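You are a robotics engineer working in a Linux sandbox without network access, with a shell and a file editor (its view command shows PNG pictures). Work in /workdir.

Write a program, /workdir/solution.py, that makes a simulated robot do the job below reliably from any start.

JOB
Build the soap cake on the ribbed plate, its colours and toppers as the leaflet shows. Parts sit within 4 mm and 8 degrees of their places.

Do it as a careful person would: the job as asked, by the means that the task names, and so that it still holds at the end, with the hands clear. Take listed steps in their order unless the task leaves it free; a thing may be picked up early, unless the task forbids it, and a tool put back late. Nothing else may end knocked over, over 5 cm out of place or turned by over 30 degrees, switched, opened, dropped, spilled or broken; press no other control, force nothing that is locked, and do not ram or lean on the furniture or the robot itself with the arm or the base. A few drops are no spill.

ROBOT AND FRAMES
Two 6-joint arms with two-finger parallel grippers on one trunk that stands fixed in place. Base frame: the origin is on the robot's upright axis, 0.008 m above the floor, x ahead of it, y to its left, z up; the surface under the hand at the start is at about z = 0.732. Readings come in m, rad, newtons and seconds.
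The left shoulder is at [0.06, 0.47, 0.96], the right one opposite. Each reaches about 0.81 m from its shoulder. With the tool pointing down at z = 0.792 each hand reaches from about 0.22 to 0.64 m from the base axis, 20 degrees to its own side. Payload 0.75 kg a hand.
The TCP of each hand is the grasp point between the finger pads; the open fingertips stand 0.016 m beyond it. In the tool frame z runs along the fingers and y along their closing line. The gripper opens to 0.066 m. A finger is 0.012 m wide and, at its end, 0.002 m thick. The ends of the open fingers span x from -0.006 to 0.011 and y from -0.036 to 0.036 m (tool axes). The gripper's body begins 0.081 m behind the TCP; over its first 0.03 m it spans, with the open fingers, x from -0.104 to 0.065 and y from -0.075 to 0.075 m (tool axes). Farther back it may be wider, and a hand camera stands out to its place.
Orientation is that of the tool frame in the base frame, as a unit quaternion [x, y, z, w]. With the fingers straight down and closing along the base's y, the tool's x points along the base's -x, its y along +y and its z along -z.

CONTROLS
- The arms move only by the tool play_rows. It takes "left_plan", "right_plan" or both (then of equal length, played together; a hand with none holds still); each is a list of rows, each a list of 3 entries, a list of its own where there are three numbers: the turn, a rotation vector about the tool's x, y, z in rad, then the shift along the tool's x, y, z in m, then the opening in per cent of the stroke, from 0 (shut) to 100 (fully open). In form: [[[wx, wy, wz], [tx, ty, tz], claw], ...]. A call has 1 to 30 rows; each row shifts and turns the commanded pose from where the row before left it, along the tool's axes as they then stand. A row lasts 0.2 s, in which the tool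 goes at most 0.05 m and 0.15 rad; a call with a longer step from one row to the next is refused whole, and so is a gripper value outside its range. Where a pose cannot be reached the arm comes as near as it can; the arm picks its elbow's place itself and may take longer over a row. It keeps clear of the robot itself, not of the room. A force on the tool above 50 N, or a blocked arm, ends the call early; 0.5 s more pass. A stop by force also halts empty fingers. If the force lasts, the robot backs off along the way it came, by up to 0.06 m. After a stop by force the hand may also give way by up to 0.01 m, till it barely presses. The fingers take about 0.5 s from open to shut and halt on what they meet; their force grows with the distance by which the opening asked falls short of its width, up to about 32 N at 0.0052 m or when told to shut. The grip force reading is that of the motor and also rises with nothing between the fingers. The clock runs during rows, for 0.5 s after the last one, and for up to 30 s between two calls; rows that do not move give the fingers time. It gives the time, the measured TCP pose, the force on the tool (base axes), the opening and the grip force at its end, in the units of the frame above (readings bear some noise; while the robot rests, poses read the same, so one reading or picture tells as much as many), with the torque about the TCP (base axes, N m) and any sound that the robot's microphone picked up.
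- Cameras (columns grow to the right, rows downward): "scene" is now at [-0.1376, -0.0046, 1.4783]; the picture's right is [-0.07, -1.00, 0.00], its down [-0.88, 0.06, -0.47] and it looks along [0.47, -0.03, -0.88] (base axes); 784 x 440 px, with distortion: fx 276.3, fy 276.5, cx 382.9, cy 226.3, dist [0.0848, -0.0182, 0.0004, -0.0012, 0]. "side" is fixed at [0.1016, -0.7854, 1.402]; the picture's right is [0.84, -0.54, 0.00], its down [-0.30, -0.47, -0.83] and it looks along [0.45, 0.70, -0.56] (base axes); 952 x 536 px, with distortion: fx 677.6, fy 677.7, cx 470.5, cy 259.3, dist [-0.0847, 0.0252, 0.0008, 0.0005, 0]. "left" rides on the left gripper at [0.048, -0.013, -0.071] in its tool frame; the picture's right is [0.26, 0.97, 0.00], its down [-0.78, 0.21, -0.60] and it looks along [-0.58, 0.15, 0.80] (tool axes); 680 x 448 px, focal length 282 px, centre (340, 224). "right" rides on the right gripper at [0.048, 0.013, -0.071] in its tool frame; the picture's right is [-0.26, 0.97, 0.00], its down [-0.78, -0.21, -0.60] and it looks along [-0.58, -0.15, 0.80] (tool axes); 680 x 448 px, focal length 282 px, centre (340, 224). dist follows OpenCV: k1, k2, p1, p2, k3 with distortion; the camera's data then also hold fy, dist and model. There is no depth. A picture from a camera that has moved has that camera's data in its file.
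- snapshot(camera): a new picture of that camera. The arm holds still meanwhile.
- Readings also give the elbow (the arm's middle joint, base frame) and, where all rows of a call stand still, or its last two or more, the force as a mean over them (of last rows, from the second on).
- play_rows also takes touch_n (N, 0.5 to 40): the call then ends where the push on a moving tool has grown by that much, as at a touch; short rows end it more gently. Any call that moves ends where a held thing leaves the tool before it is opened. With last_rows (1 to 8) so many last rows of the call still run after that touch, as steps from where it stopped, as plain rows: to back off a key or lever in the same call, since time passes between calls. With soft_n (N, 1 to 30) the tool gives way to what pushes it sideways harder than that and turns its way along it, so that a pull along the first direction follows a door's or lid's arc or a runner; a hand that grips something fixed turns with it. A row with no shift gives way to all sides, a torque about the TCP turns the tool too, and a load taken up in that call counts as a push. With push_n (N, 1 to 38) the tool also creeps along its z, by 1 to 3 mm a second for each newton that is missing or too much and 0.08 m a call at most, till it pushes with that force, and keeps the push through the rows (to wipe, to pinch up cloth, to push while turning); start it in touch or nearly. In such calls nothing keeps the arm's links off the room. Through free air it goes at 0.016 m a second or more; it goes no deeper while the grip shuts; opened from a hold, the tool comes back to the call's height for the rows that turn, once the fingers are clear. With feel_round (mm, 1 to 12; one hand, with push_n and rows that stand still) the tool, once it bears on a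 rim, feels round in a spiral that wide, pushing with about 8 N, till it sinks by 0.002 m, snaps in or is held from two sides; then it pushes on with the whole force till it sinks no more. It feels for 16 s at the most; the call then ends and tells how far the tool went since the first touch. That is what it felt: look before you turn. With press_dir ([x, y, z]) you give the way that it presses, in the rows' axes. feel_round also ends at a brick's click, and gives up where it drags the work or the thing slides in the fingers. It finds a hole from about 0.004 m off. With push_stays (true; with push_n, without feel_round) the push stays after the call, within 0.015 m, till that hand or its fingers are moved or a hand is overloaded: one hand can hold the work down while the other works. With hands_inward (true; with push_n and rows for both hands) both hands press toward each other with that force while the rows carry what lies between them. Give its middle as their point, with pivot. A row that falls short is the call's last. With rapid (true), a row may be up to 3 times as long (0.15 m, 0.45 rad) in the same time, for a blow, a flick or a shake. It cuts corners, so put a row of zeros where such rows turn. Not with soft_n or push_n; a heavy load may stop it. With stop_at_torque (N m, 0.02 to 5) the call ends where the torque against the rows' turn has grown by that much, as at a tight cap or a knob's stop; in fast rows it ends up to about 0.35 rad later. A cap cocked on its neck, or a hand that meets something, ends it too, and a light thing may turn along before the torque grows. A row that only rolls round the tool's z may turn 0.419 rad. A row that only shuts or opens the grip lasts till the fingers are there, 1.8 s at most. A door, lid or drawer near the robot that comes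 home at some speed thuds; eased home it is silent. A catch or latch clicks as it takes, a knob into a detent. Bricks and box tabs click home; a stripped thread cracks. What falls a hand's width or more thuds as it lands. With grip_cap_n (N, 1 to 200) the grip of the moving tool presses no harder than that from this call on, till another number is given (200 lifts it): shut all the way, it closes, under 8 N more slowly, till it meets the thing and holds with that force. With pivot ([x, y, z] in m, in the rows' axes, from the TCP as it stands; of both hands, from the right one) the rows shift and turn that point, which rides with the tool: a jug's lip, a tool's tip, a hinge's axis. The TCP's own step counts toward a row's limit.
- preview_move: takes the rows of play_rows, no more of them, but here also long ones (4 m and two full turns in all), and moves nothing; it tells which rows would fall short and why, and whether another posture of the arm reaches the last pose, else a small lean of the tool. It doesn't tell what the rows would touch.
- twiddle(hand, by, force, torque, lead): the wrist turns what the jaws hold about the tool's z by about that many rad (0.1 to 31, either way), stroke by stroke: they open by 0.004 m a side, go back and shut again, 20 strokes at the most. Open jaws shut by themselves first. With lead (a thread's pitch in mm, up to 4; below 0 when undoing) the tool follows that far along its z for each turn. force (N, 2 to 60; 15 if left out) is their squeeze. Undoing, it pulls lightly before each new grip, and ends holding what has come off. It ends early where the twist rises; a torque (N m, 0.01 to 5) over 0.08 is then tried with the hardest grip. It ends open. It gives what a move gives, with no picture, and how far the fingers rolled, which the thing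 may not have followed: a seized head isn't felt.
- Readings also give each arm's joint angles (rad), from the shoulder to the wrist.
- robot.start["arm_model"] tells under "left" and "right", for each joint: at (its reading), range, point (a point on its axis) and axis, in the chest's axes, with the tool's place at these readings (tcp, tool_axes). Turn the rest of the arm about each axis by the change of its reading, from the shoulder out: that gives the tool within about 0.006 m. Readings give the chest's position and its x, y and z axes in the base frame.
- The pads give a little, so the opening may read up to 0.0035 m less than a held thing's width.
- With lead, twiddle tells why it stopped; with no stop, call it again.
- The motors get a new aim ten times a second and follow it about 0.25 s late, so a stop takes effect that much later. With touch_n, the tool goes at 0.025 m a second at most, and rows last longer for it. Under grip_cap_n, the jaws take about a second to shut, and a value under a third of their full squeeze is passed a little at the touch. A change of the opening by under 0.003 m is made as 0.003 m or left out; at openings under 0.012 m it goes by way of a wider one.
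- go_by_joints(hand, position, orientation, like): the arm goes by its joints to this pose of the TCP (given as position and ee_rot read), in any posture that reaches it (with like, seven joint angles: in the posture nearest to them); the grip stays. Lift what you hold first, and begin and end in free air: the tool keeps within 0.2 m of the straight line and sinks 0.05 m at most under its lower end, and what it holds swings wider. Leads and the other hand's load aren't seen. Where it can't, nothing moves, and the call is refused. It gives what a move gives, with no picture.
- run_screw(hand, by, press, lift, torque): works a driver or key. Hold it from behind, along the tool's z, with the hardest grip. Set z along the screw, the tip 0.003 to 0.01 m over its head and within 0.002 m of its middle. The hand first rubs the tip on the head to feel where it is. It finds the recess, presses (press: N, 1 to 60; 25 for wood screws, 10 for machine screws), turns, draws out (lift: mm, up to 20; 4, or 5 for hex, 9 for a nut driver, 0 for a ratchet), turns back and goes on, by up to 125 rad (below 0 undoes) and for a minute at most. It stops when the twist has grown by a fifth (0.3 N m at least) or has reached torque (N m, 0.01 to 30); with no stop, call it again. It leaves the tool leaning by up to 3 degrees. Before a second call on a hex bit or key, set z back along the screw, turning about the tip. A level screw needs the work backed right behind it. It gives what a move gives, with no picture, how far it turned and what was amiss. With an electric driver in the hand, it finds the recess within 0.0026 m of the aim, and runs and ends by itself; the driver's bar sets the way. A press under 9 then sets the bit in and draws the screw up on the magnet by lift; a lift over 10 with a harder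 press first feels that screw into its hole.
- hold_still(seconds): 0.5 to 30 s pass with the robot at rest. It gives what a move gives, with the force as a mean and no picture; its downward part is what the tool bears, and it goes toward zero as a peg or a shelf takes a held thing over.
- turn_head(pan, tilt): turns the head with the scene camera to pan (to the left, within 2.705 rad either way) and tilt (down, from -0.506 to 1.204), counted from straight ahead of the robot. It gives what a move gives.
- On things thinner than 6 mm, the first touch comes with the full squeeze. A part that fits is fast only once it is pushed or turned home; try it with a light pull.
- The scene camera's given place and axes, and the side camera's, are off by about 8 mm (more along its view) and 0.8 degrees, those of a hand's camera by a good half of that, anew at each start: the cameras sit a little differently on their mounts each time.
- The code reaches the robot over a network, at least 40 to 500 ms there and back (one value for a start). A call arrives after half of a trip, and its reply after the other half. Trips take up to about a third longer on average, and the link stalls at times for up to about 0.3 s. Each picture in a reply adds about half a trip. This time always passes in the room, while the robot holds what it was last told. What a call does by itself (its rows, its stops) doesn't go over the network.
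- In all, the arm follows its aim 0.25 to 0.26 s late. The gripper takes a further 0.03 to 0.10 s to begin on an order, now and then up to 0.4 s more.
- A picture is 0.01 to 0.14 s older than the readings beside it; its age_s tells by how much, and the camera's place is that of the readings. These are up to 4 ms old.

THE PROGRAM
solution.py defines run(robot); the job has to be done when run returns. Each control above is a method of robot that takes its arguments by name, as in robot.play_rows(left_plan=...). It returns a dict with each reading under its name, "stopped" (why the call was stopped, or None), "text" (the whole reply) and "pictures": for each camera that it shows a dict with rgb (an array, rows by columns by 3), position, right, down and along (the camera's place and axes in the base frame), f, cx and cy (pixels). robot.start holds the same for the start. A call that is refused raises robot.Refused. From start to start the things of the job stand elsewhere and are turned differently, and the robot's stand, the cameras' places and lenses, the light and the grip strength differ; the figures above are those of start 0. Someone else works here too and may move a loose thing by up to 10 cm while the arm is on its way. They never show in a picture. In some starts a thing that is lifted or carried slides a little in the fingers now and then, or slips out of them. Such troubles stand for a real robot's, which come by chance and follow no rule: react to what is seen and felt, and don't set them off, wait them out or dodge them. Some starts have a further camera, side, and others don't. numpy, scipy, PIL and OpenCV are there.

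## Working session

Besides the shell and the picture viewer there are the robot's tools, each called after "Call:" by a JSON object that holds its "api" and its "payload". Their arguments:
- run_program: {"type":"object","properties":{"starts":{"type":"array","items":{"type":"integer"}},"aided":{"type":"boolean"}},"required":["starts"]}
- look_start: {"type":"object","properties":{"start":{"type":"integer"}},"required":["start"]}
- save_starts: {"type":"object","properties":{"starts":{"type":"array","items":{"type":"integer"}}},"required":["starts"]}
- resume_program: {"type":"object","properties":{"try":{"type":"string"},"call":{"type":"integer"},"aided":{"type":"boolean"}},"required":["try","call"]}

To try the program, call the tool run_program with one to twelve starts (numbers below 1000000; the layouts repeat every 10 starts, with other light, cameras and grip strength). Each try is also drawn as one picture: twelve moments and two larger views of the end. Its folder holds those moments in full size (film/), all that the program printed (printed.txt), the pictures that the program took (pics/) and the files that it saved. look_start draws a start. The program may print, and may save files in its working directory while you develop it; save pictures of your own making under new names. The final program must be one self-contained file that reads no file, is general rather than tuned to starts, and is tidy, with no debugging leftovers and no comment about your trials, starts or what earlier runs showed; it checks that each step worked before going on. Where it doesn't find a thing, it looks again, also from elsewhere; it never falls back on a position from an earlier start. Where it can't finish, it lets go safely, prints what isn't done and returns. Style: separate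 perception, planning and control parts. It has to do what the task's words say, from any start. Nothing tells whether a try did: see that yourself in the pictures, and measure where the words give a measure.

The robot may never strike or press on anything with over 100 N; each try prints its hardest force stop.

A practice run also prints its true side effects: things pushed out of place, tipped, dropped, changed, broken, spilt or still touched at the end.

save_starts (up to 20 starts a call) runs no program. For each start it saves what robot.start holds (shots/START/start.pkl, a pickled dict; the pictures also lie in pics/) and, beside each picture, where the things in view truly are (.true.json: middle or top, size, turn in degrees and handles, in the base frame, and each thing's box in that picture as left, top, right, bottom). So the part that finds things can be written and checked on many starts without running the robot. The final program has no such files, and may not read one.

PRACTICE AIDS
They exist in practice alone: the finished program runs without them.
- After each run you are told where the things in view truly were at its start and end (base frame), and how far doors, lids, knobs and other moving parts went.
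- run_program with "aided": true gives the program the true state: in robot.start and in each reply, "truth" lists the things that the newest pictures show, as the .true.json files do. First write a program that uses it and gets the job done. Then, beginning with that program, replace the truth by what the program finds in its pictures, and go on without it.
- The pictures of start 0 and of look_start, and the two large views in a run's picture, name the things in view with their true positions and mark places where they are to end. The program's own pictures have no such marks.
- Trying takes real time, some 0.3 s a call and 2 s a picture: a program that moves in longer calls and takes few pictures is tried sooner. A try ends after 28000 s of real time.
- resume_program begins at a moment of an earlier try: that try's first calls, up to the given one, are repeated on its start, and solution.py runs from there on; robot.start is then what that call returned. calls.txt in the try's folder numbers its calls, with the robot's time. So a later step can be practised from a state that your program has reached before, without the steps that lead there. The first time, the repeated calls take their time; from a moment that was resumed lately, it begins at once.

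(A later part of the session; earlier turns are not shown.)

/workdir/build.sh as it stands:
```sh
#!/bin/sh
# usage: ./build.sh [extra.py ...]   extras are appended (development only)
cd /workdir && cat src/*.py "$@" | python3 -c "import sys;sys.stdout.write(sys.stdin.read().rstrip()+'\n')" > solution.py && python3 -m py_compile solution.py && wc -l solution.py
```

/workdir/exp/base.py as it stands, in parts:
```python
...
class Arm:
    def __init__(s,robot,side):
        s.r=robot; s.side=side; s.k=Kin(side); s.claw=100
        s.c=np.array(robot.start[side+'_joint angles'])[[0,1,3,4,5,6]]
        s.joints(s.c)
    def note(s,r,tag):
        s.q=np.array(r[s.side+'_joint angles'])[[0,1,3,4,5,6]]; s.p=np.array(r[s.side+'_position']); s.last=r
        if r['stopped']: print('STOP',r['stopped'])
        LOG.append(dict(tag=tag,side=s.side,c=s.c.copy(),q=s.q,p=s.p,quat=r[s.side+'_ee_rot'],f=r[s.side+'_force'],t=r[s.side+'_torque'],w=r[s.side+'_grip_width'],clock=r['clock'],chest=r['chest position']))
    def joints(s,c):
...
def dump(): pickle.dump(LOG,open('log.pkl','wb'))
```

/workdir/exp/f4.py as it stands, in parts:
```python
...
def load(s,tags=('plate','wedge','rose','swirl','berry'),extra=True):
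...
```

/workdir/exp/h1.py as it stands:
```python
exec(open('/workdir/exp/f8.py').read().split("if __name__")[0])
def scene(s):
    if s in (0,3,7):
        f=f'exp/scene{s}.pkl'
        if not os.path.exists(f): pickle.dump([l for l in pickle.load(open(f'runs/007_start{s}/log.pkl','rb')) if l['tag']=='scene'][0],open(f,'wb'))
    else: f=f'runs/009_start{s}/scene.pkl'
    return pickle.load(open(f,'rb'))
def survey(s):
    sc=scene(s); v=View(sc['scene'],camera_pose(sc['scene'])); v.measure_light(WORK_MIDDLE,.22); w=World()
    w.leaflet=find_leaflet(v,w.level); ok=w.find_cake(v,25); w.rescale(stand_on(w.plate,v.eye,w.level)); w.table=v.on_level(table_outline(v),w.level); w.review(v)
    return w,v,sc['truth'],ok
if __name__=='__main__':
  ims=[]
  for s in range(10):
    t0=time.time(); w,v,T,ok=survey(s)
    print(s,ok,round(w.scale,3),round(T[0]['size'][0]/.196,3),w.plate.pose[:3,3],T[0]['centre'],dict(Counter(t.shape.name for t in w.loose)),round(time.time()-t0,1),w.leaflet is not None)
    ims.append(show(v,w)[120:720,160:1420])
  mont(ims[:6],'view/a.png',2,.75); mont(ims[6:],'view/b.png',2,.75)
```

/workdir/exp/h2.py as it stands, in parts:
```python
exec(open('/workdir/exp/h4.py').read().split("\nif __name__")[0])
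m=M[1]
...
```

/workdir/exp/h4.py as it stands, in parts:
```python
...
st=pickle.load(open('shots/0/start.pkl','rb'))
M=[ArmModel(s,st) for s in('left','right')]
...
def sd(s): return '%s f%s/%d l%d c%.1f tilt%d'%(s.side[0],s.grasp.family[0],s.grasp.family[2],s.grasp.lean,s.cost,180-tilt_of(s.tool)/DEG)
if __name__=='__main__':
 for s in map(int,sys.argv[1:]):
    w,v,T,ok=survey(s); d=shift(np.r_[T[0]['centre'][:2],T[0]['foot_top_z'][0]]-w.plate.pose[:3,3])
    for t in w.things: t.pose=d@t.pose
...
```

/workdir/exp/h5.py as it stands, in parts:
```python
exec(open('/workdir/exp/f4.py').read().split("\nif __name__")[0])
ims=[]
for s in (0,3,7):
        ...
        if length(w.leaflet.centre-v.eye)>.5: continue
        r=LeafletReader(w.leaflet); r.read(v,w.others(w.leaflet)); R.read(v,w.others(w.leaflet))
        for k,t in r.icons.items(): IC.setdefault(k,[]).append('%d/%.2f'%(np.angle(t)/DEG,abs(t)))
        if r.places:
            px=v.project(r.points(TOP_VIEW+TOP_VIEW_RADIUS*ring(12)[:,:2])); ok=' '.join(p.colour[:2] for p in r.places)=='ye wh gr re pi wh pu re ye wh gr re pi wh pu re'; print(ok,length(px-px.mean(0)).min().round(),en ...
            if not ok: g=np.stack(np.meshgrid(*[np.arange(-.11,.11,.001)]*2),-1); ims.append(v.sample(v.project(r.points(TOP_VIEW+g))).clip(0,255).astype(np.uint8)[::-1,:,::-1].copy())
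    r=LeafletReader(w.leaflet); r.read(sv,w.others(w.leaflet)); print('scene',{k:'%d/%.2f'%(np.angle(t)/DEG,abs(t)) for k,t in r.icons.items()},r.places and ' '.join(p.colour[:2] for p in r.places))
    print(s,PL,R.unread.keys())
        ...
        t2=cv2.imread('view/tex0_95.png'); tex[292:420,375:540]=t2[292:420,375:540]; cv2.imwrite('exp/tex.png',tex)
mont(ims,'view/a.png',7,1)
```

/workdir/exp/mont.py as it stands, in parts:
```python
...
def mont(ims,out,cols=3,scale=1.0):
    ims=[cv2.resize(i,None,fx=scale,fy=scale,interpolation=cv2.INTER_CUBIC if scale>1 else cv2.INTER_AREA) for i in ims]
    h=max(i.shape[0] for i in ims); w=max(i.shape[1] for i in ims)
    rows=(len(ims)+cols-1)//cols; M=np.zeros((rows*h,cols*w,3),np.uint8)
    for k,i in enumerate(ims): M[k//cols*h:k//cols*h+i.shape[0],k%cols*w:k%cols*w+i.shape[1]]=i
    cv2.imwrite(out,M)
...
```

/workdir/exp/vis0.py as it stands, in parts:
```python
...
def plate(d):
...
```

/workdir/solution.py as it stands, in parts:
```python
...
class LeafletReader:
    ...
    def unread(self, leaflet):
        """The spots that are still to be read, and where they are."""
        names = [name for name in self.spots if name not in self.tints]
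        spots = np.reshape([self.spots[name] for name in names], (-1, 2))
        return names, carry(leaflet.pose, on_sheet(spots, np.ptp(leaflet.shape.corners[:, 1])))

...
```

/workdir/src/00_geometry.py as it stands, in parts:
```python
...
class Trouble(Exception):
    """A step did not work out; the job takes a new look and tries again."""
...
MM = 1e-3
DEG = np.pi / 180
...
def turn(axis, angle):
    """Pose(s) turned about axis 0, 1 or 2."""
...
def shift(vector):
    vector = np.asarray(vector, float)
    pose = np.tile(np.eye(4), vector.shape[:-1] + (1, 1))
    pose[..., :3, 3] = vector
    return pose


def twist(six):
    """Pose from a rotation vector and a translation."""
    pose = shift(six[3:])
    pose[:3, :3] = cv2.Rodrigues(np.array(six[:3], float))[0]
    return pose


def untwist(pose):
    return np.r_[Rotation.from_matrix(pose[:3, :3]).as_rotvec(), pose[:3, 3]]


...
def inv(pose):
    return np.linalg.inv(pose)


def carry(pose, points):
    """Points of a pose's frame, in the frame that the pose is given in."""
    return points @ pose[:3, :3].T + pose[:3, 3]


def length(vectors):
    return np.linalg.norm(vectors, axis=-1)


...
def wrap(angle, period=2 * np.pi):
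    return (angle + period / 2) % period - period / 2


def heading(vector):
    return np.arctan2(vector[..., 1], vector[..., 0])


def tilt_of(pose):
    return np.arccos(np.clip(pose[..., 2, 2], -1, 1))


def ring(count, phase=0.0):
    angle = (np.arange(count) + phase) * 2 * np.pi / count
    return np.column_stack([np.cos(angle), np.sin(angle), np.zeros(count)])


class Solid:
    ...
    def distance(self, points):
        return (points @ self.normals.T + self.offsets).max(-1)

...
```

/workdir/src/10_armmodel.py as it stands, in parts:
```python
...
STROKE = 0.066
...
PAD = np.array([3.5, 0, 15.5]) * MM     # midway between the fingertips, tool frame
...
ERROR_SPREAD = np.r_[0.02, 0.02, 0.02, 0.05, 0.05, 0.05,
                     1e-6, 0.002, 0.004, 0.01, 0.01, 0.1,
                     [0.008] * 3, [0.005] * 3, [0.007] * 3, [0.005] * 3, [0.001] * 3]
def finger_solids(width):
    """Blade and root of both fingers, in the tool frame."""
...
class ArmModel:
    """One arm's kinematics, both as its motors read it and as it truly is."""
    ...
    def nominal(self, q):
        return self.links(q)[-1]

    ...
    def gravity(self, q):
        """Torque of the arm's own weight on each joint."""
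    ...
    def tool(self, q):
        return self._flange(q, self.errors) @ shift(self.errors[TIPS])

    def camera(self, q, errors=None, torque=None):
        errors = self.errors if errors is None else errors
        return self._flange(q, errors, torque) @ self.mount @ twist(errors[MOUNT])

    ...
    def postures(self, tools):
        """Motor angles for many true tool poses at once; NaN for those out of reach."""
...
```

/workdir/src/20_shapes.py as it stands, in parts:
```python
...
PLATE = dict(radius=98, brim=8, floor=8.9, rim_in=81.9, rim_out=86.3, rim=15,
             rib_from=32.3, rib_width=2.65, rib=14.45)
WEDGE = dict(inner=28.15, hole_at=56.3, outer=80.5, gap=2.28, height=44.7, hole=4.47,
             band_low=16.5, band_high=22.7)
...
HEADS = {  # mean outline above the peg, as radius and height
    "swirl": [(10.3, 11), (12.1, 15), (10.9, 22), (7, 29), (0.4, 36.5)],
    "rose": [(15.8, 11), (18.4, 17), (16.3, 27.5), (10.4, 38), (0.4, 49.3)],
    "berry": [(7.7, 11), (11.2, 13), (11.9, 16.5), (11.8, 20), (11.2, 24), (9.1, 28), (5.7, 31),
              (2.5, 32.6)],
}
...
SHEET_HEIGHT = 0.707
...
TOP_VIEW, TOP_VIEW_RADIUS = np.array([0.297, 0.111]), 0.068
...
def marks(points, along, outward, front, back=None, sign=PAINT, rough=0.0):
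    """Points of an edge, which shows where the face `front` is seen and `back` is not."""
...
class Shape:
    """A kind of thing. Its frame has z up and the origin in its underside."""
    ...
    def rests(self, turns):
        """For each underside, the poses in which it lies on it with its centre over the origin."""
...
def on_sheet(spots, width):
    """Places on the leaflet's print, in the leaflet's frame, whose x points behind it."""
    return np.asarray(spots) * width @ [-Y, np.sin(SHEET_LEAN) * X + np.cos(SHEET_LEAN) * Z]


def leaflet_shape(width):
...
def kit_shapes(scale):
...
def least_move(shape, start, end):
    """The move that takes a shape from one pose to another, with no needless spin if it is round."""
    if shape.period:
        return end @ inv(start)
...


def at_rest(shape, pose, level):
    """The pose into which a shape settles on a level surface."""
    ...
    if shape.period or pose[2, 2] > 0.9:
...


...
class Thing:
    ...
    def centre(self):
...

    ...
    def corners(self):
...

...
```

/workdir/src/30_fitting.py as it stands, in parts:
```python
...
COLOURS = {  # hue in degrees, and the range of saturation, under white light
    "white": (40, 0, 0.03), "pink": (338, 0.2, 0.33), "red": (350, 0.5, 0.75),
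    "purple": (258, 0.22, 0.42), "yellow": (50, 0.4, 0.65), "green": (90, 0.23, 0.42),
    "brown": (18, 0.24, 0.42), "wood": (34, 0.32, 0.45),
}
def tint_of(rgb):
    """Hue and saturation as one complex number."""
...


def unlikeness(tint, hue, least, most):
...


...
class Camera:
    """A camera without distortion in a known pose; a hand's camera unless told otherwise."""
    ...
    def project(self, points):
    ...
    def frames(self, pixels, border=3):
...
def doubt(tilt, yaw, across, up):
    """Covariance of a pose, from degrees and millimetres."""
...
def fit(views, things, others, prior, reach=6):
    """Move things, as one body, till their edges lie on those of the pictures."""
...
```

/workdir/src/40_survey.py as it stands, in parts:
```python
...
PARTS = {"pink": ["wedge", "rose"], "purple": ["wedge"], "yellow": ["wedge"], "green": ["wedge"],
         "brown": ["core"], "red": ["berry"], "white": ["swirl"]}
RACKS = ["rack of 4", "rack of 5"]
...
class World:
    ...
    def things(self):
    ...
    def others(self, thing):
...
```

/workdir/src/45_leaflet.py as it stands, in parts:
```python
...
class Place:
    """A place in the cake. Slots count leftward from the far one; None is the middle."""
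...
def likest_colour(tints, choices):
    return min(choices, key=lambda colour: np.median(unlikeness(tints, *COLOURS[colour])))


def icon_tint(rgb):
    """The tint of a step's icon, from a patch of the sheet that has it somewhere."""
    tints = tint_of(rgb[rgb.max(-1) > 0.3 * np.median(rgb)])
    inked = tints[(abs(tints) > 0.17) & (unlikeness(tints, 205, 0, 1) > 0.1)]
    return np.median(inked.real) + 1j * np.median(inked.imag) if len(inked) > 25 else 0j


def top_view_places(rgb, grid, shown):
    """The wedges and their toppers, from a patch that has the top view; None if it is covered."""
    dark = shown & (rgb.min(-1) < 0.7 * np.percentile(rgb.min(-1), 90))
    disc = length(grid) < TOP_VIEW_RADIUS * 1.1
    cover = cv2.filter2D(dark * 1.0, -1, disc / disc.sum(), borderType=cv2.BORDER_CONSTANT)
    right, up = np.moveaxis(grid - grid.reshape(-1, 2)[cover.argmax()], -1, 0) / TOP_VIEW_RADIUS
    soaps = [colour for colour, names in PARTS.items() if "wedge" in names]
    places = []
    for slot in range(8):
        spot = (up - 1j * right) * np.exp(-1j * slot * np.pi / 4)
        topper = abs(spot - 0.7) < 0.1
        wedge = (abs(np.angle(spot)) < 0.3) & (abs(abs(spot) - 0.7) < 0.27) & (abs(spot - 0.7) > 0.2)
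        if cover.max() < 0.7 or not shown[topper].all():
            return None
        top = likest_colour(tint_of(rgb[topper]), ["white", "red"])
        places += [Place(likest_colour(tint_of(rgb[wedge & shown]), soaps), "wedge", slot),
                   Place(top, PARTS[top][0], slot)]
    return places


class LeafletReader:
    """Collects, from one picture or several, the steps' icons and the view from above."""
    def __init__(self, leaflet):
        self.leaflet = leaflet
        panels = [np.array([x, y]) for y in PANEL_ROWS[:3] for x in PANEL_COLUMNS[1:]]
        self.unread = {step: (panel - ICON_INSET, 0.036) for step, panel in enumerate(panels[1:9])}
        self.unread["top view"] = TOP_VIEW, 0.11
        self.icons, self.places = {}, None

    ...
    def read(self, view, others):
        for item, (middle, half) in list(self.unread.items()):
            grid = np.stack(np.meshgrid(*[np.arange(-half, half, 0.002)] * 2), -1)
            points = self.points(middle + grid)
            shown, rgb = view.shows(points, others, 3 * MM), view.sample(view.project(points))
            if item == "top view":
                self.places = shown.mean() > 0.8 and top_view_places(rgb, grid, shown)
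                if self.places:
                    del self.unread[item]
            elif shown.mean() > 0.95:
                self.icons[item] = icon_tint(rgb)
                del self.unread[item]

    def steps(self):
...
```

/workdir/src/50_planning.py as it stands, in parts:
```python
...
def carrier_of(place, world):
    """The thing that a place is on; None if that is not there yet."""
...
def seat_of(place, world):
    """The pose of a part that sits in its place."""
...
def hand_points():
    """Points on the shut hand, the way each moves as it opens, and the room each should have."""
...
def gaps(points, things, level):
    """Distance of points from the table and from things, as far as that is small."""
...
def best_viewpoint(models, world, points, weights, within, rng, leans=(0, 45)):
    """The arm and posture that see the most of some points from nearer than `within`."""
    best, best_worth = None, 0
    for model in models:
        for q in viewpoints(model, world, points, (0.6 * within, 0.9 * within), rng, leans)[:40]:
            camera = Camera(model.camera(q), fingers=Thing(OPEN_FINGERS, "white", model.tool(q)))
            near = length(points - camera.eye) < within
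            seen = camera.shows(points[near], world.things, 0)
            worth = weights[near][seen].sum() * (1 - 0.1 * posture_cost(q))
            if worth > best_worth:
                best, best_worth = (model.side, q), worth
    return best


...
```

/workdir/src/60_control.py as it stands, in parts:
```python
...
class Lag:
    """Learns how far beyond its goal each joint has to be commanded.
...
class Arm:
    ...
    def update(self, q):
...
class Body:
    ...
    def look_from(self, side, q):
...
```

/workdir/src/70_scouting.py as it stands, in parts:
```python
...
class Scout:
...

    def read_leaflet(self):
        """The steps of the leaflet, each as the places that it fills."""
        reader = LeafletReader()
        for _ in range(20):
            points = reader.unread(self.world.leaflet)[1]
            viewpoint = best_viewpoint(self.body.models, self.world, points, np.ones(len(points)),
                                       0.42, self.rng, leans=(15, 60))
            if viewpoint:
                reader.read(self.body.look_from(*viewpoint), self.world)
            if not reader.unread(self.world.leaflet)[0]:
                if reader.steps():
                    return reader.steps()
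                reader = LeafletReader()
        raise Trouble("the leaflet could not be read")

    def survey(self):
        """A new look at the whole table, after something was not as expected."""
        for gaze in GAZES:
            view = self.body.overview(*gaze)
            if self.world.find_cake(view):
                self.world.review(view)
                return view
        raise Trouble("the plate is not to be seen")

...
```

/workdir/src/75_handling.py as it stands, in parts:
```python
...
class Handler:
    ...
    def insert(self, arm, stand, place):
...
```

View /workdir/view/a.png

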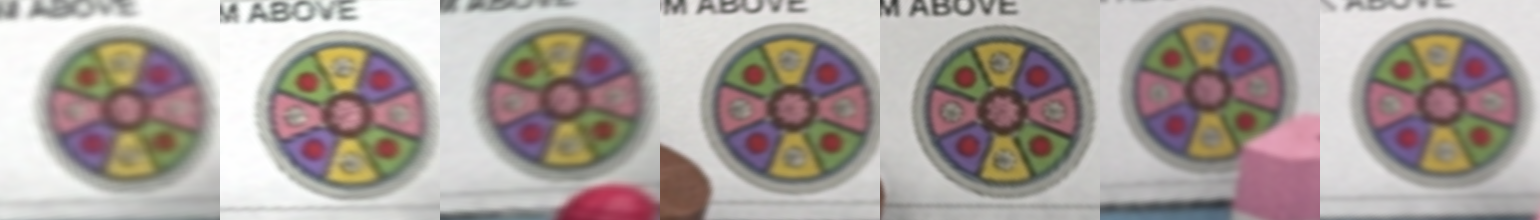

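```bash
cd /workdir && python3 - <<'E'
import sys; sys.path.insert(0,'exp'); from ed import sub
sub('45','''    dark = shown & (rgb.min(-1) < 0.7 * np.percentile(rgb.min(-1), 90))
    disc = length(grid) < TOP_VIEW_RADIUS * 1.1
    cover = cv2.filter2D(dark * 1.0, -1, disc / disc.sum(), borderType=cv2.BORDER_CONSTANT)
''','''    tints, ink = tint_of(rgb), shown * (1 - rgb.min(-1) / np.percentile(rgb.min(-1), 90))
    disc = length(grid) < TOP_VIEW_RADIUS * 1.05
    cover = cv2.filter2D(ink, -1, disc / disc.sum(), borderType=cv2.BORDER_CONSTANT)
''','''        if cover.max() < 0.7 or not shown[topper].all():
            return None
        top = likest_colour(tint_of(rgb[topper]), ["white", "red"])
        places += [Place(likest_colour(tint_of(rgb[wedge & shown]), soaps), "wedge", slot),
                   Place(top, PARTS[top][0], slot)]
''','''        if cover.max() < 0.35 or (topper & shown).sum() < 25:
            return None
        body = likest_colour(tints[wedge & shown], soaps)
        redder = tints[topper].real.mean() > max(tints[wedge & shown].real.mean(), 0.15)
        top = "red" if redder else "white"
        places += [Place(body, "wedge", slot), Place(top, PARTS[top][0], slot)]
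''','TOP_VIEW, 0.11','TOP_VIEW, 0.12','shown.mean() > 0.8 and','shown.mean() > 0.7 and','0.036)','0.04)','shown.mean() > 0.95','shown.mean() > 0.9',
'''(rgb[rgb.max(-1) > 0.3 * np.median(rgb)])''','''(rgb[rgb.max(-1) > 0.3 * np.median(rgb)])''','icon_tint(rgb)\n                del','icon_tint(rgb[shown])\n                del')
f='src/70_scouting.py'; s=open(f).read(); a=s.index('    def read_leaflet'); b=s.index('    def survey')
s=s[:a]+'''    def read_leaflet(self):
        """The steps of the leaflet, each as the places that it fills; two readings must agree."""
        world, readings = self.world, []
        reader = LeafletReader(world.leaflet)
        for _ in range(30):
            targets = reader.targets()
            viewpoint = best_viewpoint(self.body.models, world, targets, np.ones(len(targets)), 0.42,
                                       self.rng, leans=(15, 60))
            if viewpoint:
                reader.read(self.body.look_from(*viewpoint), world.others(world.leaflet))
            if not reader.unread:
                steps, reader = reader.steps(), LeafletReader(world.leaflet)
                if steps and steps in readings:
                    return steps
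                readings.append(steps)
        raise Trouble("the leaflet could not be read")

'''+s[b:]; open(f,'w').write(s)
s=open('exp/h5.py').read().replace("mont(ims,","ims and mont(ims,"); open('exp/h5.py','w').write(s)
E
python3 exp/h5.py | cut -c1-230
cat > exp/mock.py <<'E'
exec(open('/workdir/exp/h4.py').read().split("\nif __name__")[0])
import colorsys
def hsv(h,s,v): return np.array(colorsys.hsv_to_rgb(h/360,s,v))*255
RGB=dict(white=hsv(0,0,.88),pink=hsv(338,.31,.9),red=hsv(349,.66,.7),purple=hsv(258,.36,.75),yellow=hsv(50,.54,.88),green=hsv(90,.37,.75),brown=hsv(17,.38,.52),wood=hsv(34,.43,.8),table=hsv(200,.3,.66),rib=hsv(215,.22,.68))
TEX=cv2.imread('/workdir/exp/tex.png')[:,:,::-1]
def layout(s):
    f=f'/workdir/exp/lay{s}.pkl'
    if not os.path.exists(f):
        w,v,T,ok=survey(s); k0=T[0]['size'][0]/.196; z=T[0]['foot_top_z'][0]
        E=np.array([t['centre'] for t in T[1:]]); A=np.array([min((o.centre for o in w.loose if o.shape.name in t['name']),key=lambda c:length(c-t['centre'])) for t in T[1:]]); k=length(A-E)<.06
        H=np.linalg.lstsq(np.c_[A[k,:2],np.ones(k.sum())],E[k,:2],rcond=None)[0]; L=[]
        for t in T:
            n=t['name'].split(); L.append((n[-1],dict(plate='white',swirl='white',berry='red',rose='pink',core='brown').get(n[-1],n[0]),np.array(t['centre'][:2]),(wrap(t['yaw'],45) if n[-1]=='plate' else t['yaw'])*DEG,t['tilt']))
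        for o in w.loose+[w.leaflet]:
            p=np.r_[(o.pose[:2,3] if o is w.leaflet else o.centre[:2]),1]@H
            if all(length(p-l[2])>.03 for l in L) and sum(l[0]==o.shape.name for l in L)<dict(wedge=8,swirl=4,berry=4).get(o.shape.name,1): L.append((o.shape.name,o.colour,p,heading(o.pose[:,0]),112*(s==6 and o.shape.name=='rose')))
        if sum(l[0]=='berry' for l in L)<4: L.append(('berry','red',np.array([.3,-.5]),0,0))
        pickle.dump((k0,z,np.ptp(w.leaflet.shape.corners[:,1]),L),open(f,'wb'))
    return pickle.load(open(f,'rb'))
def faces(solid):
    if not hasattr(solid,'F'):
        solid.F=[]
        for n,o in zip(solid.normals,solid.offsets): solid.F.append((n,np.flatnonzero(abs(solid.corners@n+o)<5e-5)))
    return solid.F
class Mock:
    class Refused(Exception): pass
    def __init__(s,start,drop=0,move=0):
        r=s.rng=np.random.default_rng(start); s.drop=drop; s.mv=move; k,s.z,W,L=layout(start%10); s.k=k*r.uniform(.98,1.02); s.z+=r.uniform(-.005,.005); K=kit_shapes(s.k); K['leaflet']=leaflet_shape(W); s.things=[]
        for n,c,p,yaw,tilt in L:
            t=Thing(K[n],c,shift([*p,s.z])@turn(2,yaw)@turn(1,tilt*DEG)); t.pose=at_rest(t.shape,t.pose,s.z); t.seated=False; s.things.append(t)
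        s.plate=s.things[0]; s.M={m:ArmModel(m,st) for m in('left','right')}; s.calls=0; s.snaps=0; s.head=(0,1.); s.herr=twist(r.normal(0,1,6)*np.r_[[.012]*3,[.007]*3]); s.f=r.uniform(275,390); s.worst=0
        for n,m in s.M.items():
            m.errors=r.normal(0,.8,27)*ERROR_SPREAD; m.q=np.delete(st[n+'_joint angles'],2)*m.signs; m.c=m.q.copy(); m.cmd=m.nominal(m.c); m.w=STROKE; m.held=None; m.band=np.array([1.5,15,r.uniform(2,10),1,1,1])*1e-3; m.bias=r.normal(0,.003,6)-[0,.007,0,0,0,0]; m.ideal=ArmModel(n,st)
        s.start=dict(st,**s.reply())
    def reply(s,stopped=None):
        d=dict(stopped=stopped,text='',clock=s.calls); s.calls+=1
        for n,m in s.M.items():
            P=m.nominal(m.q); d.update({n+'_position':(P[:3,3]+s.rng.normal(0,2e-4,3)).tolist(),n+'_ee_rot':Rotation.from_matrix(P[:3,:3]).as_quat().round(3).tolist(),n+'_joint angles':np.insert((m.q*m.signs/.00175).round()*.00175,2,0).tolist(),n+'_grip_width':m.w,n+'_force':[0,0,0],n+'_grasp_force':0})
        return d
    def step(s,m,noise):
        c=m.ideal.postures(m.cmd); assert np.isfinite(c).all() and np.abs(c-m.c).max()<.5,(c,m.c); m.c=c
        mid=c-m.bias+np.array([0,2,2,0,0,0])*1e-3*m.gravity(c)+noise; m.q=np.clip(m.q,mid-m.band,mid+m.band); T=m.tool(m.q)
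        if m.held: m.held.pose=T@m.ih
        if T[2,3]<s.z+.2:
            p,o,_=hand_points(); g=gaps(carry(T,p+o*m.w),[t for t in s.things if t is not m.held],s.z).min()
            if g<-.003: print('   !! hand hits %.1f'%(g*1e3),s.calls)
    def go_by_joints(s,hand,position,orientation,like):
        m=s.M[hand]; m.cmd=shift(position); m.cmd[:3,:3]=Rotation.from_quat(orientation).as_matrix(); s.step(m,0); return s.reply()
    def land(s,t):
        n=t.shape.name; S=[]; f=s.plate.pose@shift(PLATE['floor']*s.k*MM*Z)
        if n=='wedge': S=[f@turn(2,i*np.pi/4)@shift(WEDGE['hole_at']*s.k*MM*X) for i in range(8)]
        elif n=='core': S=[f]
        else: S=[c.pose@shift((c.shape.height-11*s.k*MM)*Z) for c in s.things if c.seated and c.shape.name not in HEADS]
        for p in S:
            d=(t.pose-p)[:3,3]
            if length(d[:2])<.004 and abs(d[2])<.009 and tilt_of(t.pose)<.2: t.pose=p; t.seated=True; return
        if t.corners[:,2].min()>s.z+.008 or s.plate.distance(t.corners).min()<0:
            c=t.centre
            for i in range(999):
                R=t.shape.rests(16); R=R[s.rng.integers(min(len(R),4))]; t.pose=shift([*(c[:2]+s.rng.normal(0,.02+.002*i,2)),s.z])@R[s.rng.integers(len(R))]
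                if t.centre[0]>.24 and min(o.distance(np.r_[t.centre[:2],s.z+.004]) for o in s.things if o is not t)>t.shape.radius: break
            print('   ** fell',t.kind,t.centre,tilt_of(t.pose)/DEG)
        else: t.pose=at_rest(t.shape,t.pose,s.z)
    def play_rows(s,left_plan=None,right_plan=None,**kw):
        m=s.M['left' if left_plan else 'right']; rows=left_plan or right_plan; assert len(rows)<=30; noise=s.rng.normal(0,.8,6)*Lag.NOISE
        if len(rows)>20 and s.rng.random()<s.mv and m.tool(m.q)[2,3]>s.z+.15:
            t=s.things[s.rng.integers(len(s.things))] if s.rng.random()<.6 else s.plate; G=[t]+[o for o in s.things if o.seated and t is s.plate]
            for i in range(50*(not t.seated and t is not m.held and t.shape.name not in RACKS+['leaflet'])):
                d=ring(36)[s.rng.integers(36)]*s.rng.uniform(.03,.1)
                if t.centre[0]+d[0]>.24 and min(o.distance(np.r_[(t.centre+d)[:2],s.z+.004]) for o in s.things if o not in G)>t.shape.radius:
                    for o in G: o.pose=shift(d)@o.pose
                    print('   ** moved',t.kind,d,t.centre); break
        for w,t,claw in rows:
            assert length(np.array(w))<=.15 and length(np.array(t))<=.05 and 0<=claw<=100,(w,t,claw)
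            m.cmd=m.cmd@twist(np.r_[w,t]); s.step(m,noise); want=claw/100*STROKE; T=m.tool(m.q)
            if m.held and want>m.w: t,m.held=m.held,None; s.land(t)
            if m.held and s.rng.random()<s.drop and T[2,3]>s.z+.08: t,m.held,m.w=m.held,None,0; s.land(t); return s.reply('it left the tool')
            if not m.held:
                if want<m.w:
                    for t in s.things[1:]:
                        ys=np.linspace(-m.w/2,m.w/2,133); d=np.min([t.distance(carry(T,PAD+dx*X+np.outer(ys,Y))) for dx in(-.005,0,.005)],0) if length(t.centre-T[:3,3])<.08 else [1]
                        if min(d)<0:
                            y=ys[d<0]; m.held=t; t.seated=False; m.ih=shift(-y.mean()*Y)@inv(T)@t.pose; want=np.ptp(y)-.002; break
                m.w=want
        return s.reply()
    def turn_head(s,pan,tilt): s.head=pan,tilt; return s.reply()
    def snapshot(s,camera):
        s.snaps+=1
        if camera=='scene':
            P=shift([-.14,0,1.48])@turn(2,s.head[0])@turn(1,s.head[1]+np.pi/2)@turn(2,-np.pi/2); cam=Camera(P@s.herr,s.f*2,(784,440),(1568,880)); extra=[]
        else:
            m=s.M[camera]; P=m.nominal(m.q)@m.mount; cam=Camera(m.camera(m.q),564,(680,448),(1360,896)); extra=[Thing(Shape('f',[x],[]),'',m.tool(m.q)) for x in finger_solids(m.w+.002*bool(m.held))]
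        im=np.full((*cam.size[::-1],3),185,np.uint8)
        def poly(p,c):
            z=(p-cam.eye)@cam.pose[:3,2]-.012
            if z.max()<=0: return
            if z.min()<0: p=np.vstack([p[z>0]]+[a+(b-a)*za/(za-zb) for a,za in zip(p[z>0],z[z>0]) for b,zb in zip(p[z<0],z[z<0])])
            cv2.fillConvexPoly(im,(cv2.convexHull(cam.project(p).astype(np.float32))*16).astype(np.int32),tuple(float(x) for x in c),cv2.LINE_8,4)
        poly(np.array([[x,y,s.z] for x in(.15,.9) for y in(-.74,.74)]),RGB['table'])
        lf=next(t for t in s.things if t.shape.name=='leaflet'); W=np.ptp(lf.shape.corners[:,1]); o,a,b=carry(inv(cam.pose)@lf.pose,on_sheet([[-.5,SHEET_HEIGHT],[-.5+1/600,SHEET_HEIGHT],[-.5,SHEET_HEIGHT-1/600]],W))
        Hm=np.array([[cam.f,0,cam.centre[0]],[0,cam.f,cam.centre[1]],[0,0,1]])@np.c_[a-o,b-o,o]; poly(lf.corners[:4],(1,2,3)); np.copyto(im,cv2.warpPerspective(TEX,Hm,tuple(cam.size),borderMode=cv2.BORDER_REPLICATE),where=(im[...,:1]==1))
        k=s.k*MM; pp=s.plate.pose; poly(s.plate.corners,RGB['white']*.85); poly(carry(pp,ring(64)*98*k+8*k*Z),RGB['white']); R=ring(48)
        for a,b in zip(R,np.roll(R,1,0)): poly(carry(pp,np.array([d*r+h*Z for d in(a,b) for r in(81.9,86.3) for h in(8.9,15)])*k),RGB['rib'])
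        for a in ring(8,.5): poly(carry(pp,np.array([a*r+np.cross(Z,a)*e+h*Z for r in(32.3,82) for e in(-1.2,1.2) for h in(8.9,14.4)])*k),RGB['rib'])
        for t in sorted([t for t in s.things[1:] if t is not lf]+extra,key=lambda t:-length((t.centre if t.colour else t.corners[0])-cam.eye)+(0 if t.colour else .01)):
            if not t.colour: poly(t.corners,(25,25,25)); continue
            if not cam.frames(cam.project(t.corners)).any() and t.shape.name not in RACKS: continue
            e=carry(inv(t.pose),cam.eye); c=RGB[t.colour]; n=t.shape.name
            if n in HEADS:
                for so in t.shape.solids[:1 if t.seated else 2]: poly(carry(t.pose,so.corners),c)
                continue
            so=t.shape.solids[0]
            for nn,ix in faces(so):
                p=so.corners[ix]
                if (e-p[0])@nn>0:
                    sh=.85+.15*(t.pose[:3,:3]@nn)@[.2,.2,1]; poly(carry(t.pose,p),c*sh)
                    if n=='wedge' and abs(nn[2])<.5: p=p.copy(); p[:,2]=np.where(p[:,2]>.01,22.7,16.5)*k; poly(carry(t.pose,p),RGB['white']*sh)
            if e[2]>t.shape.height and n in('wedge','core'): poly(carry(t.pose,ring(24)*4.4*k+t.shape.height*Z),c*.5)
        im=cv2.resize(im,None,fx=.5,fy=.5,interpolation=cv2.INTER_AREA); s.calls+=1
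        return dict(pictures={camera:dict(rgb=im,position=P[:3,3],right=P[:3,0],down=P[:3,1],along=P[:3,2],f=cam.f/2,cx=cam.size[0]/4,cy=cam.size[1]/4)})
if __name__=='__main__':
    exec(open('/workdir/exp/dev.py').read()); a=sys.argv[1:]+['0','0']; os.makedirs('/tmp/mock'+a[0],exist_ok=True)
    for n in map(int,a[0].split(',')):
        os.chdir('/workdir'); r=Mock(n,float(a[1]),float(a[2])); os.chdir('/tmp/mock'+a[0]); t0=time.time(); run(r)
        print('== start',n,'seated',sum(t.seated for t in r.things),'calls',r.calls,'snaps',r.snaps,round(time.time()-t0),flush=True)
E
cat > exp/dev.py <<'E'
# ---- development only: logging ----
import pickle as _pk, time as _tm, traceback as _tb, sys as _sys
np.set_printoptions(linewidth=200,suppress=True,precision=3)
class _D: log=[]; job=None; n=0; truth=None; marks=[]
class _Rec:
    def __init__(s,r): s._r=r; s.start=r.start; s.Refused=r.Refused; _D.log=[('start',{},{k:v for k,v in r.start.items() if k!='pictures'})]; _D.n=0; _D.marks=[]
    def __getattr__(s,name):
        def call(**kw):
            w=_D.job.world
            if _D.log[-1][0]=='snapshot' and getattr(_D,'view',None) is not None:
                v=_D.view; _D.marks.append(dict(n=_D.n,where=_D.where,pose=v.pose,light=getattr(v,'light',None),scale=w.scale,level=w.level,things=[(t.shape.name,t.colour,t.pose,'held' if t in w.held else 'cake' if t in w.cake else 'loose') for t in w.things if t is not w.leaflet],tool=v.fingers[0].pose if v.fingers else None))
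            _D.n+=1
            try: r=getattr(s._r,name)(**kw)
            except s.Refused as e: _D.log.append((name,kw,str(e))); _p('REFUSED',name,e); raise
            c=dict(r); c['pictures']={k:{a:b for a,b in p.items() if a!='rgb'} for k,p in r.get('pictures',{}).items()}
            if name=='snapshot':
                _D.where='/'.join(f.name for f in _tb.extract_stack()[:-1] if f.name not in('call','look','run','build','advance','<module>','w') and f.filename.split('/')[-1][:2] in('so','60','70','75','80','<s'))
                if type(s._r).__name__=='Mock': cv2.imwrite('%03d_%s.png'%(_D.n,kw['camera']),r['pictures'][kw['camera']]['rgb'][:,:,::-1])
            if r.get('stopped'): _p('STOP',r['stopped'])
            _D.log.append((name,kw,c)); return r
        return call
def _p(*a): print('[%d]'%_D.n,*a,flush=True)
def _six(P): return (untwist(P)*np.r_[[1/DEG]*3,[1e3]*3]).round(1)
def _wrap(cls,name,before=None,after=None):
    f=getattr(cls,name) if cls else globals()[name]
    def w(*a,**k):
        b=before(*a,**k) if before else None; r=f(*a,**k)
        if after: after(r,b,*a,**k)
        return r
    setattr(cls,name,w) if cls else globals().__setitem__(name,w)
def _sd(s): return 'None' if s is None else '%s fam%s skew%d lean%d cost%.1f q%s'%(s.side,s.grasp.family[0],s.grasp.family[2],s.grasp.lean,s.cost,s.q.round(2))
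_wrap(Job,'run',before=lambda s:setattr(_D,'job',s))
_wrap(View,'__init__',before=lambda s,*a,**k:setattr(_D,'view',s))
_wrap(None,'calibrate',after=lambda r,b,*a:_p('calib',r[0][:3,3],'yaw %.1f'%(heading(r[0][:,0])/DEG),'scale %.3f'%(r[1]*_D.job.world.scale),len(r[2]),'misfit',np.percentile(r[2],[50,75,100]).round(1)))
_wrap(LeafletReader,'steps',after=lambda r,b,s:_p('steps',r and ' '.join(p[0].colour+''.join(str(x.slot)[0] for x in p) for p in r)))
_wrap(Handler,'take',before=lambda s,part,place,*a:_p('TAKE',place,part.kind,part.centre,'tilt %d'%(tilt_of(part.pose)/DEG)))
_wrap(Transfer,'take',after=lambda r,b,s:_p('  plan',_sd(r)))
_wrap(Transfer,'put',after=lambda r,b,*a:_p('  put',r[1],_sd(r[0])))
_wrap(Arm,'align',before=lambda *a,**k:_D.n,after=lambda r,b,*a,**k:_p('    align',(r*1e3).round(1),_D.n-b))
_wrap(Arm,'grip',after=lambda r,b,s:_p('  grip %.1f'%(s.width*1e3)))
_wrap(None,'fit',after=lambda r,b,*a,**k:setattr(_D,'fit',r))
_wrap(None,'find_in_hand',before=lambda v,p,*a:p.pose,after=lambda r,b,v,p,t,*a:_p('    inhand',bool(r),_six(shift(-PAD)@inv(t)@p.pose@inv(b)@t@shift(PAD)),'sup %.2f'%_D.fit.support,_D.fit.count))
def _rel():
    w=_D.job.world; g=getattr(_D,'place',None)
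    return _six(inv(seat_of(g,w))@least_move(w.held[0].shape,seat_of(g,w),w.held[0].pose)@seat_of(g,w)) if w.held and g and carrier_of(g,w) else ''
_wrap(Handler,'insert',before=lambda s,a,st,p:setattr(_D,'place',p))
_wrap(Handler,'watch_cake',before=lambda s,*a:s.world.plate.pose,after=lambda r,b,s,*a:_p('    cake',_six(inv(b)@s.world.plate.pose),'sup %.2f'%_D.fit.support,_D.fit.count,'part',_rel()))
_wrap(None,'is_seated',after=lambda r,b,v,p,s,w:_p('  SEATED',r,_six(inv(s)@least_move(p.shape,s,p.pose)@s),'sup %.2f'%_D.fit.support))
_run=run
def run(robot):
    t0=_tm.process_time(); _D.view=None
    try: _run(_Rec(robot))
    except Exception: _tb.print_exc(file=_sys.stdout)
    finally: _pk.dump((_D.log,_D.marks),open('log.pkl','wb')); _p('cpu %.0f'%(_tm.process_time()-t0))
E
timeout 550 python3 exp/mock.py 3 > /tmp/m3.txt 2>&1; head -50 /tmp/m3.txt; tail -5 /tmp/m3.txt
```

```text
False 11.0; True 16.0; False 15.0; True 19.0; True 22.0; True 15.0; False 13.0; True 13.0; True 17.0; True 29.0; False 24.0; True 17.0; True 16.0; False 19.0; True 14.0; True 31.0; True 22.0; True 24.0; True 18.0; scene {0: '-12/0
0 Counter() dict_keys([])
[('pink', [2, 6]), ('purple', [3, 7]), ('yellow', [0, 4, 5]), ('green', [1]), ('brown', [None]), ('white', [0, 2, 4, 6]), ('red', [1, 3, 5, 7]), ('pink', [None])]
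True 15.0; True 21.0; True 16.0; True 29.0; True 20.0; False 20.0; True 19.0; True 26.0; True 26.0; True 33.0; True 20.0; False 13.0; True 14.0; scene {0: '-3/0.24', 1: '-91/0.20', 2: '49/0.32', 3: '87/0.23', 4: '25/0.25', 5: '0/0
3 Counter() dict_keys([])
[('pink', [2, 6]), ('purple', [3, 7]), ('yellow', [0, 4]), ('green', [1, 5]), ('brown', [None]), ('white', [0, 2, 4, 6]), ('red', [1, 3, 5, 7]), ('pink', [None])]
True 18.0; False 22.0; False 17.0; True 19.0; True 20.0; True 20.0; True 24.0; True 17.0; True 25.0; scene {0: '-17/0.19', 1: '-106/0.20', 2: '46/0.24', 3: '0/0.00', 4: '0/0.00', 5: '0/0.00', 6: '-12/0.25', 7: '-16/0.18'} ye re gr
7 Counter() dict_keys([0, 1, 2])
[72] calib [ 0.496 -0.089  0.735] yaw -5.0 scale 0.989 20 misfit [0.3 0.4 0.6]
[72] calib [ 0.496 -0.089  0.735] yaw -5.0 scale 0.989 27 misfit [0.4 0.4 0.7]
Not finished: the leaflet could not be read.
[72] cpu 12
== start 3 seated 0 calls 73 snaps 22 12
[72] calib [ 0.496 -0.089  0.735] yaw -5.0 scale 0.989 20 misfit [0.3 0.4 0.6]
[72] calib [ 0.496 -0.089  0.735] yaw -5.0 scale 0.989 27 misfit [0.4 0.4 0.7]
Not finished: the leaflet could not be read.
[72] cpu 12
== start 3 seated 0 calls 73 snaps 22 12
```

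```bash
cd /workdir && python3 - <<'E'
import sys; sys.path.insert(0,'exp'); from ed import sub
sub('50','world.things, 0)','world.things, -MM)')
sub('45','''            if item == "top view":
                self.places = shown.mean() > 0.7 and top_view_places(rgb, grid, shown)
                if self.places:
                    del self.unread[item]
            elif shown.mean() > 0.9:
                self.icons[item] = icon_tint(rgb[shown])
                del self.unread[item]
''','''            if shown.mean() < (0.75 if item == "top view" else 0.9):
                continue
            level = rgb[shown].sum(1)
            rgb = rgb * 200 / np.median(rgb[shown][level >= np.percentile(level, 60)], axis=0)
            if item == "top view":
                self.places = top_view_places(rgb, grid, shown)
            else:
                self.icons[item] = icon_tint(rgb[shown])
            if item in self.icons or self.places:
                del self.unread[item]
''')
s=open('exp/h5.py').read()
s=s.replace("print(ok,length(px-px.mean(0)).min().round(),end='; ')","ok or print(i,length(px-px.mean(0)).min().round(),' '.join(p.colour[:2] for p in r.places),LT[-8:])").replace("ims=[]\n","ims=[]; LT=[]; _l=likest_colour\ndef likest_colour(t,c): LT.append(int(np.angle(t.mean())/DEG)); return _l(t,c)\n").replace("print('scene'","0 and print('scene'")
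open('exp/h5.py','w').write(s)
E
python3 exp/h5.py | cut -c1-230;  timeout 550 python3 exp/mock.py 3 > /tmp/m3.txt 2>&1; head -40 /tmp/m3.txt; tail -5 /tmp/m3.txt
```

```text
0 11.0 ye wh gr re pi wh pu re ye wh ye re pi wh pu re [48, 68, -8, -81, 46, 61, -5, -73]
5 15.0 ye wh ye re pi wh pu re ye wh gr re pi wh pu re [46, 57, -8, -84, 49, 72, -9, -86]
0 Counter() dict_keys([])
[('pink', [2, 6]), ('purple', [3, 7]), ('yellow', [0, 4, 5]), ('green', [1]), ('brown', [None]), ('white', [0, 2, 4, 6]), ('red', [1, 3, 5, 7]), ('pink', [None])]
19 20.0 ye wh gr re pi wh pu re ye wh ye wh pi re pu re [48, 83, -9, -90, 43, 44, -5, -55]
41 13.0 ye wh ye re pi wh pu re ye wh gr re pi wh pu re [46, 60, -5, -75, 48, 73, -7, -81]
3 Counter() dict_keys([])
[('pink', [2, 6]), ('purple', [3, 7]), ('yellow', [0, 4]), ('green', [1, 5]), ('brown', [None]), ('white', [0, 2, 4, 6]), ('red', [1, 3, 5, 7]), ('pink', [None])]
16 22.0 ye wh gr re pi wh pu re ye wh ye re pi wh pu re [46, 80, -15, -90, 43, 57, -11, -87]
7 Counter() dict_keys([0, 1, 2])
[72] calib [ 0.496 -0.089  0.735] yaw -5.0 scale 0.989 20 misfit [0.3 0.4 0.6]
[72] calib [ 0.496 -0.089  0.735] yaw -5.0 scale 0.989 27 misfit [0.4 0.4 0.7]
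[80] steps None
[89] steps None
[96] steps pink26 purple37 yellow04 green15 brownN white0246 red1357 pinkN
[104] steps white0246 purple37 yellow04 green15 brownN pink26 red1357 pinkN
[113] steps None
[122] steps None
[126] steps pink26 purple37 yellow04 green15 brownN white0246 red1357 pinkN
[126] TAKE the pink wedge in slot 2 ('pink', 'wedge') [ 0.333 -0.418  0.758] tilt 0
[126]   plan right fam0 skew0 lean20 cost0.6 q[ 0.12  0.41  2.14  0.1   0.91 -2.89]
[131]     align [ 1.6 -0.2  0.6] 2
[133]     align [-0.3  1.   0.9] 1
[135]     align [-0.5 -0.6 -0.4] 1
[137]   grip 49.0
[139]     inhand True [ 0.1  0.1  0.1  0.5 -0.   0.1] sup 0.92 73
[139]   put True right fam0 skew0 lean20 cost0.1 q[ 0.88  1.07  0.79 -0.37  1.09  1.06]
[143]     inhand True [-0. -0. -0.  0.  0. -0.] sup 0.91 72
[143]     cake [ 0.  -0.1 -0.  -0.   0.   0.1] sup 0.97 176 part [-0.2 -0.3 -0.   1.2  1.7 40.4]
[146]     align [-0.6 -0.7 -1.2] 3
[147]     align [ 0.  0. -1.] 1
[148]     inhand True [-0.  0.  0.  0.  0. -0.] sup 0.91 72
[148]     cake [ 0.  -0.   0.  -0.  -0.   0.1] sup 0.91 139 part [ 0.   0.1  0.2 -0.  -0.2  9.9]
[149]     align [-0.4  0.  -0.5] 1
[152]     inhand True [ 0.1 -0.1  0.  -0.1 -0.   0.1] sup 0.89 57
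[152]     cake [ 0. -0. -0.  0. -0.  0.] sup 0.79 127 part [ 0.  -0.  -0.4 -0.3 -0.1 -1.8]
[155]     cake [-0.   0.1  0.  -0.   0.1 -0.1] sup 0.93 241 part 
[155]   SEATED True [-0.   0.   0.   0.   0.2  0.5] sup 0.97
[155] TAKE the pink wedge in slot 6 ('pink', 'wedge') [0.344 0.076 0.758] tilt 0
[155]   plan right fam0 skew0 lean10 cost0.1 q[ 1.08  1.1   0.72  0.04  1.16 -0.53]
[159]     align [-0.3 -1.4 -2.7] 2
[161]     align [0.2 1.3 2.4] 1
[163]     align [0.9 0.3 0.5] 1
[165]   grip 49.5
[167]     inhand True [-0.1  0.1 -0.1  0.5  0.2  1.6] sup 0.94 82
[167]   put True right fam0 skew0 lean10 cost0.0 q[ 0.71  0.8   1.27 -0.2   0.93  0.85]
[169]     inhand True [-0.  0.  0. -0. -0.  0.] sup 0.93 81
[169]     cake [ 0.2  0.   0.   0.1 -0.  -0.2] sup 0.97 153 part [-0.5 -0.4 -0.4 -0.  -4.  73.6]
[170]     align [-0.8  1.2  0.3] 1
[173]     align [ 0.4 -0.4  0.7] 3
[703]     cake [-0.1  0.  -0.   0.1 -0.2  0.1] sup 0.79 84 part 
[703]   SEATED True [ 0.   0.1 -0.  -0.2  0.2  0.1] sup 1.00
The cake is built.
[705] cpu 49
== start 3 seated 18 calls 706 snaps 193 49
```

View /workdir/view/a.png

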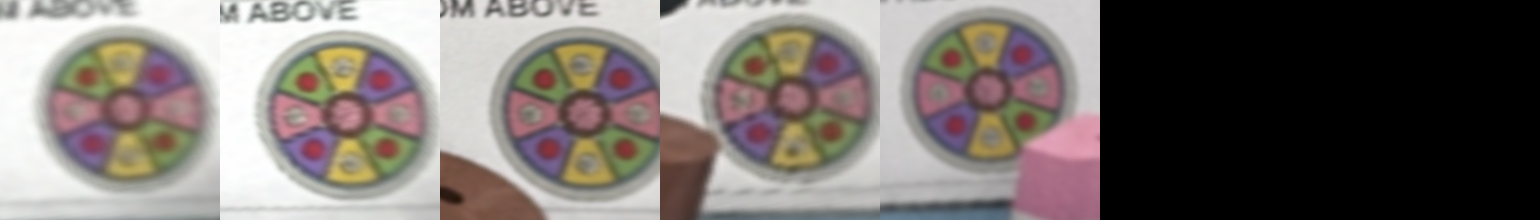

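```bash
cd /workdir && python3 - <<'E'
import sys; sys.path.insert(0,'exp'); from ed import sub
sub('45','np.median(unlikeness(tints, *COLOURS[colour])))','np.percentile(unlikeness(tints, *COLOURS[colour]), 25))',
'''        for item, (middle, half) in list(self.unread.items()):''','''        before = self.leaflet.pose
        if fit([view], [self.leaflet], others, doubt(1, 1, 8, 2), 10).support < 0.45:
            self.leaflet.pose = before
        for item, (middle, half) in list(self.unread.items()):''')
s=open('exp/h5.py').read()
s=s.replace("r=LeafletReader(w.leaflet); r.read(v,","w.leaflet.pose=L0; r=LeafletReader(w.leaflet); r.read(v,")
open('exp/h5.py','w').write(s)
E
python3 exp/h5.py | cut -c1-230; ./build.sh exp/dev.py
```

```text
0 11.0 ye wh gr re pi wh pu re ye wh ye re pi wh pu re [48, 68, -8, -81, 46, 61, -5, -73]
65 24.0 pu re gr wh pu re pu wh ye re gr wh pi re pu wh [8, 39, -34, -20, 60, 29, 0, -57]
71 19.0 pu re ye wh pi re pu wh ye re gr wh pi re pu wh [6, 39, -30, -4, 59, 32, 4, -64]
0 Counter() dict_keys([])
[('pink', [2, 6]), ('purple', [3, 7]), ('yellow', [0, 4, 5]), ('green', [1]), ('brown', [None]), ('white', [0, 2, 4, 6]), ('red', [1, 3, 5, 7]), ('pink', [None])]
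19 20.0 ye wh gr re pi wh pu re ye wh gr wh pi re pu re [48, 83, -9, -90, 43, 44, -5, -55]
3 Counter() dict_keys([])
[('pink', [2, 6]), ('purple', [3, 7]), ('yellow', [0, 4]), ('green', [1, 5]), ('brown', [None]), ('white', [0, 2, 4, 6]), ('red', [1, 3, 5, 7]), ('pink', [None])]
37 25.0 ye re gr re pi wh pu re ye wh gr re pi wh pu re [47, 67, -16, -84, 43, 71, -25, -88]
7 Counter() dict_keys([0, 1, 2])
2306 solution.py
```

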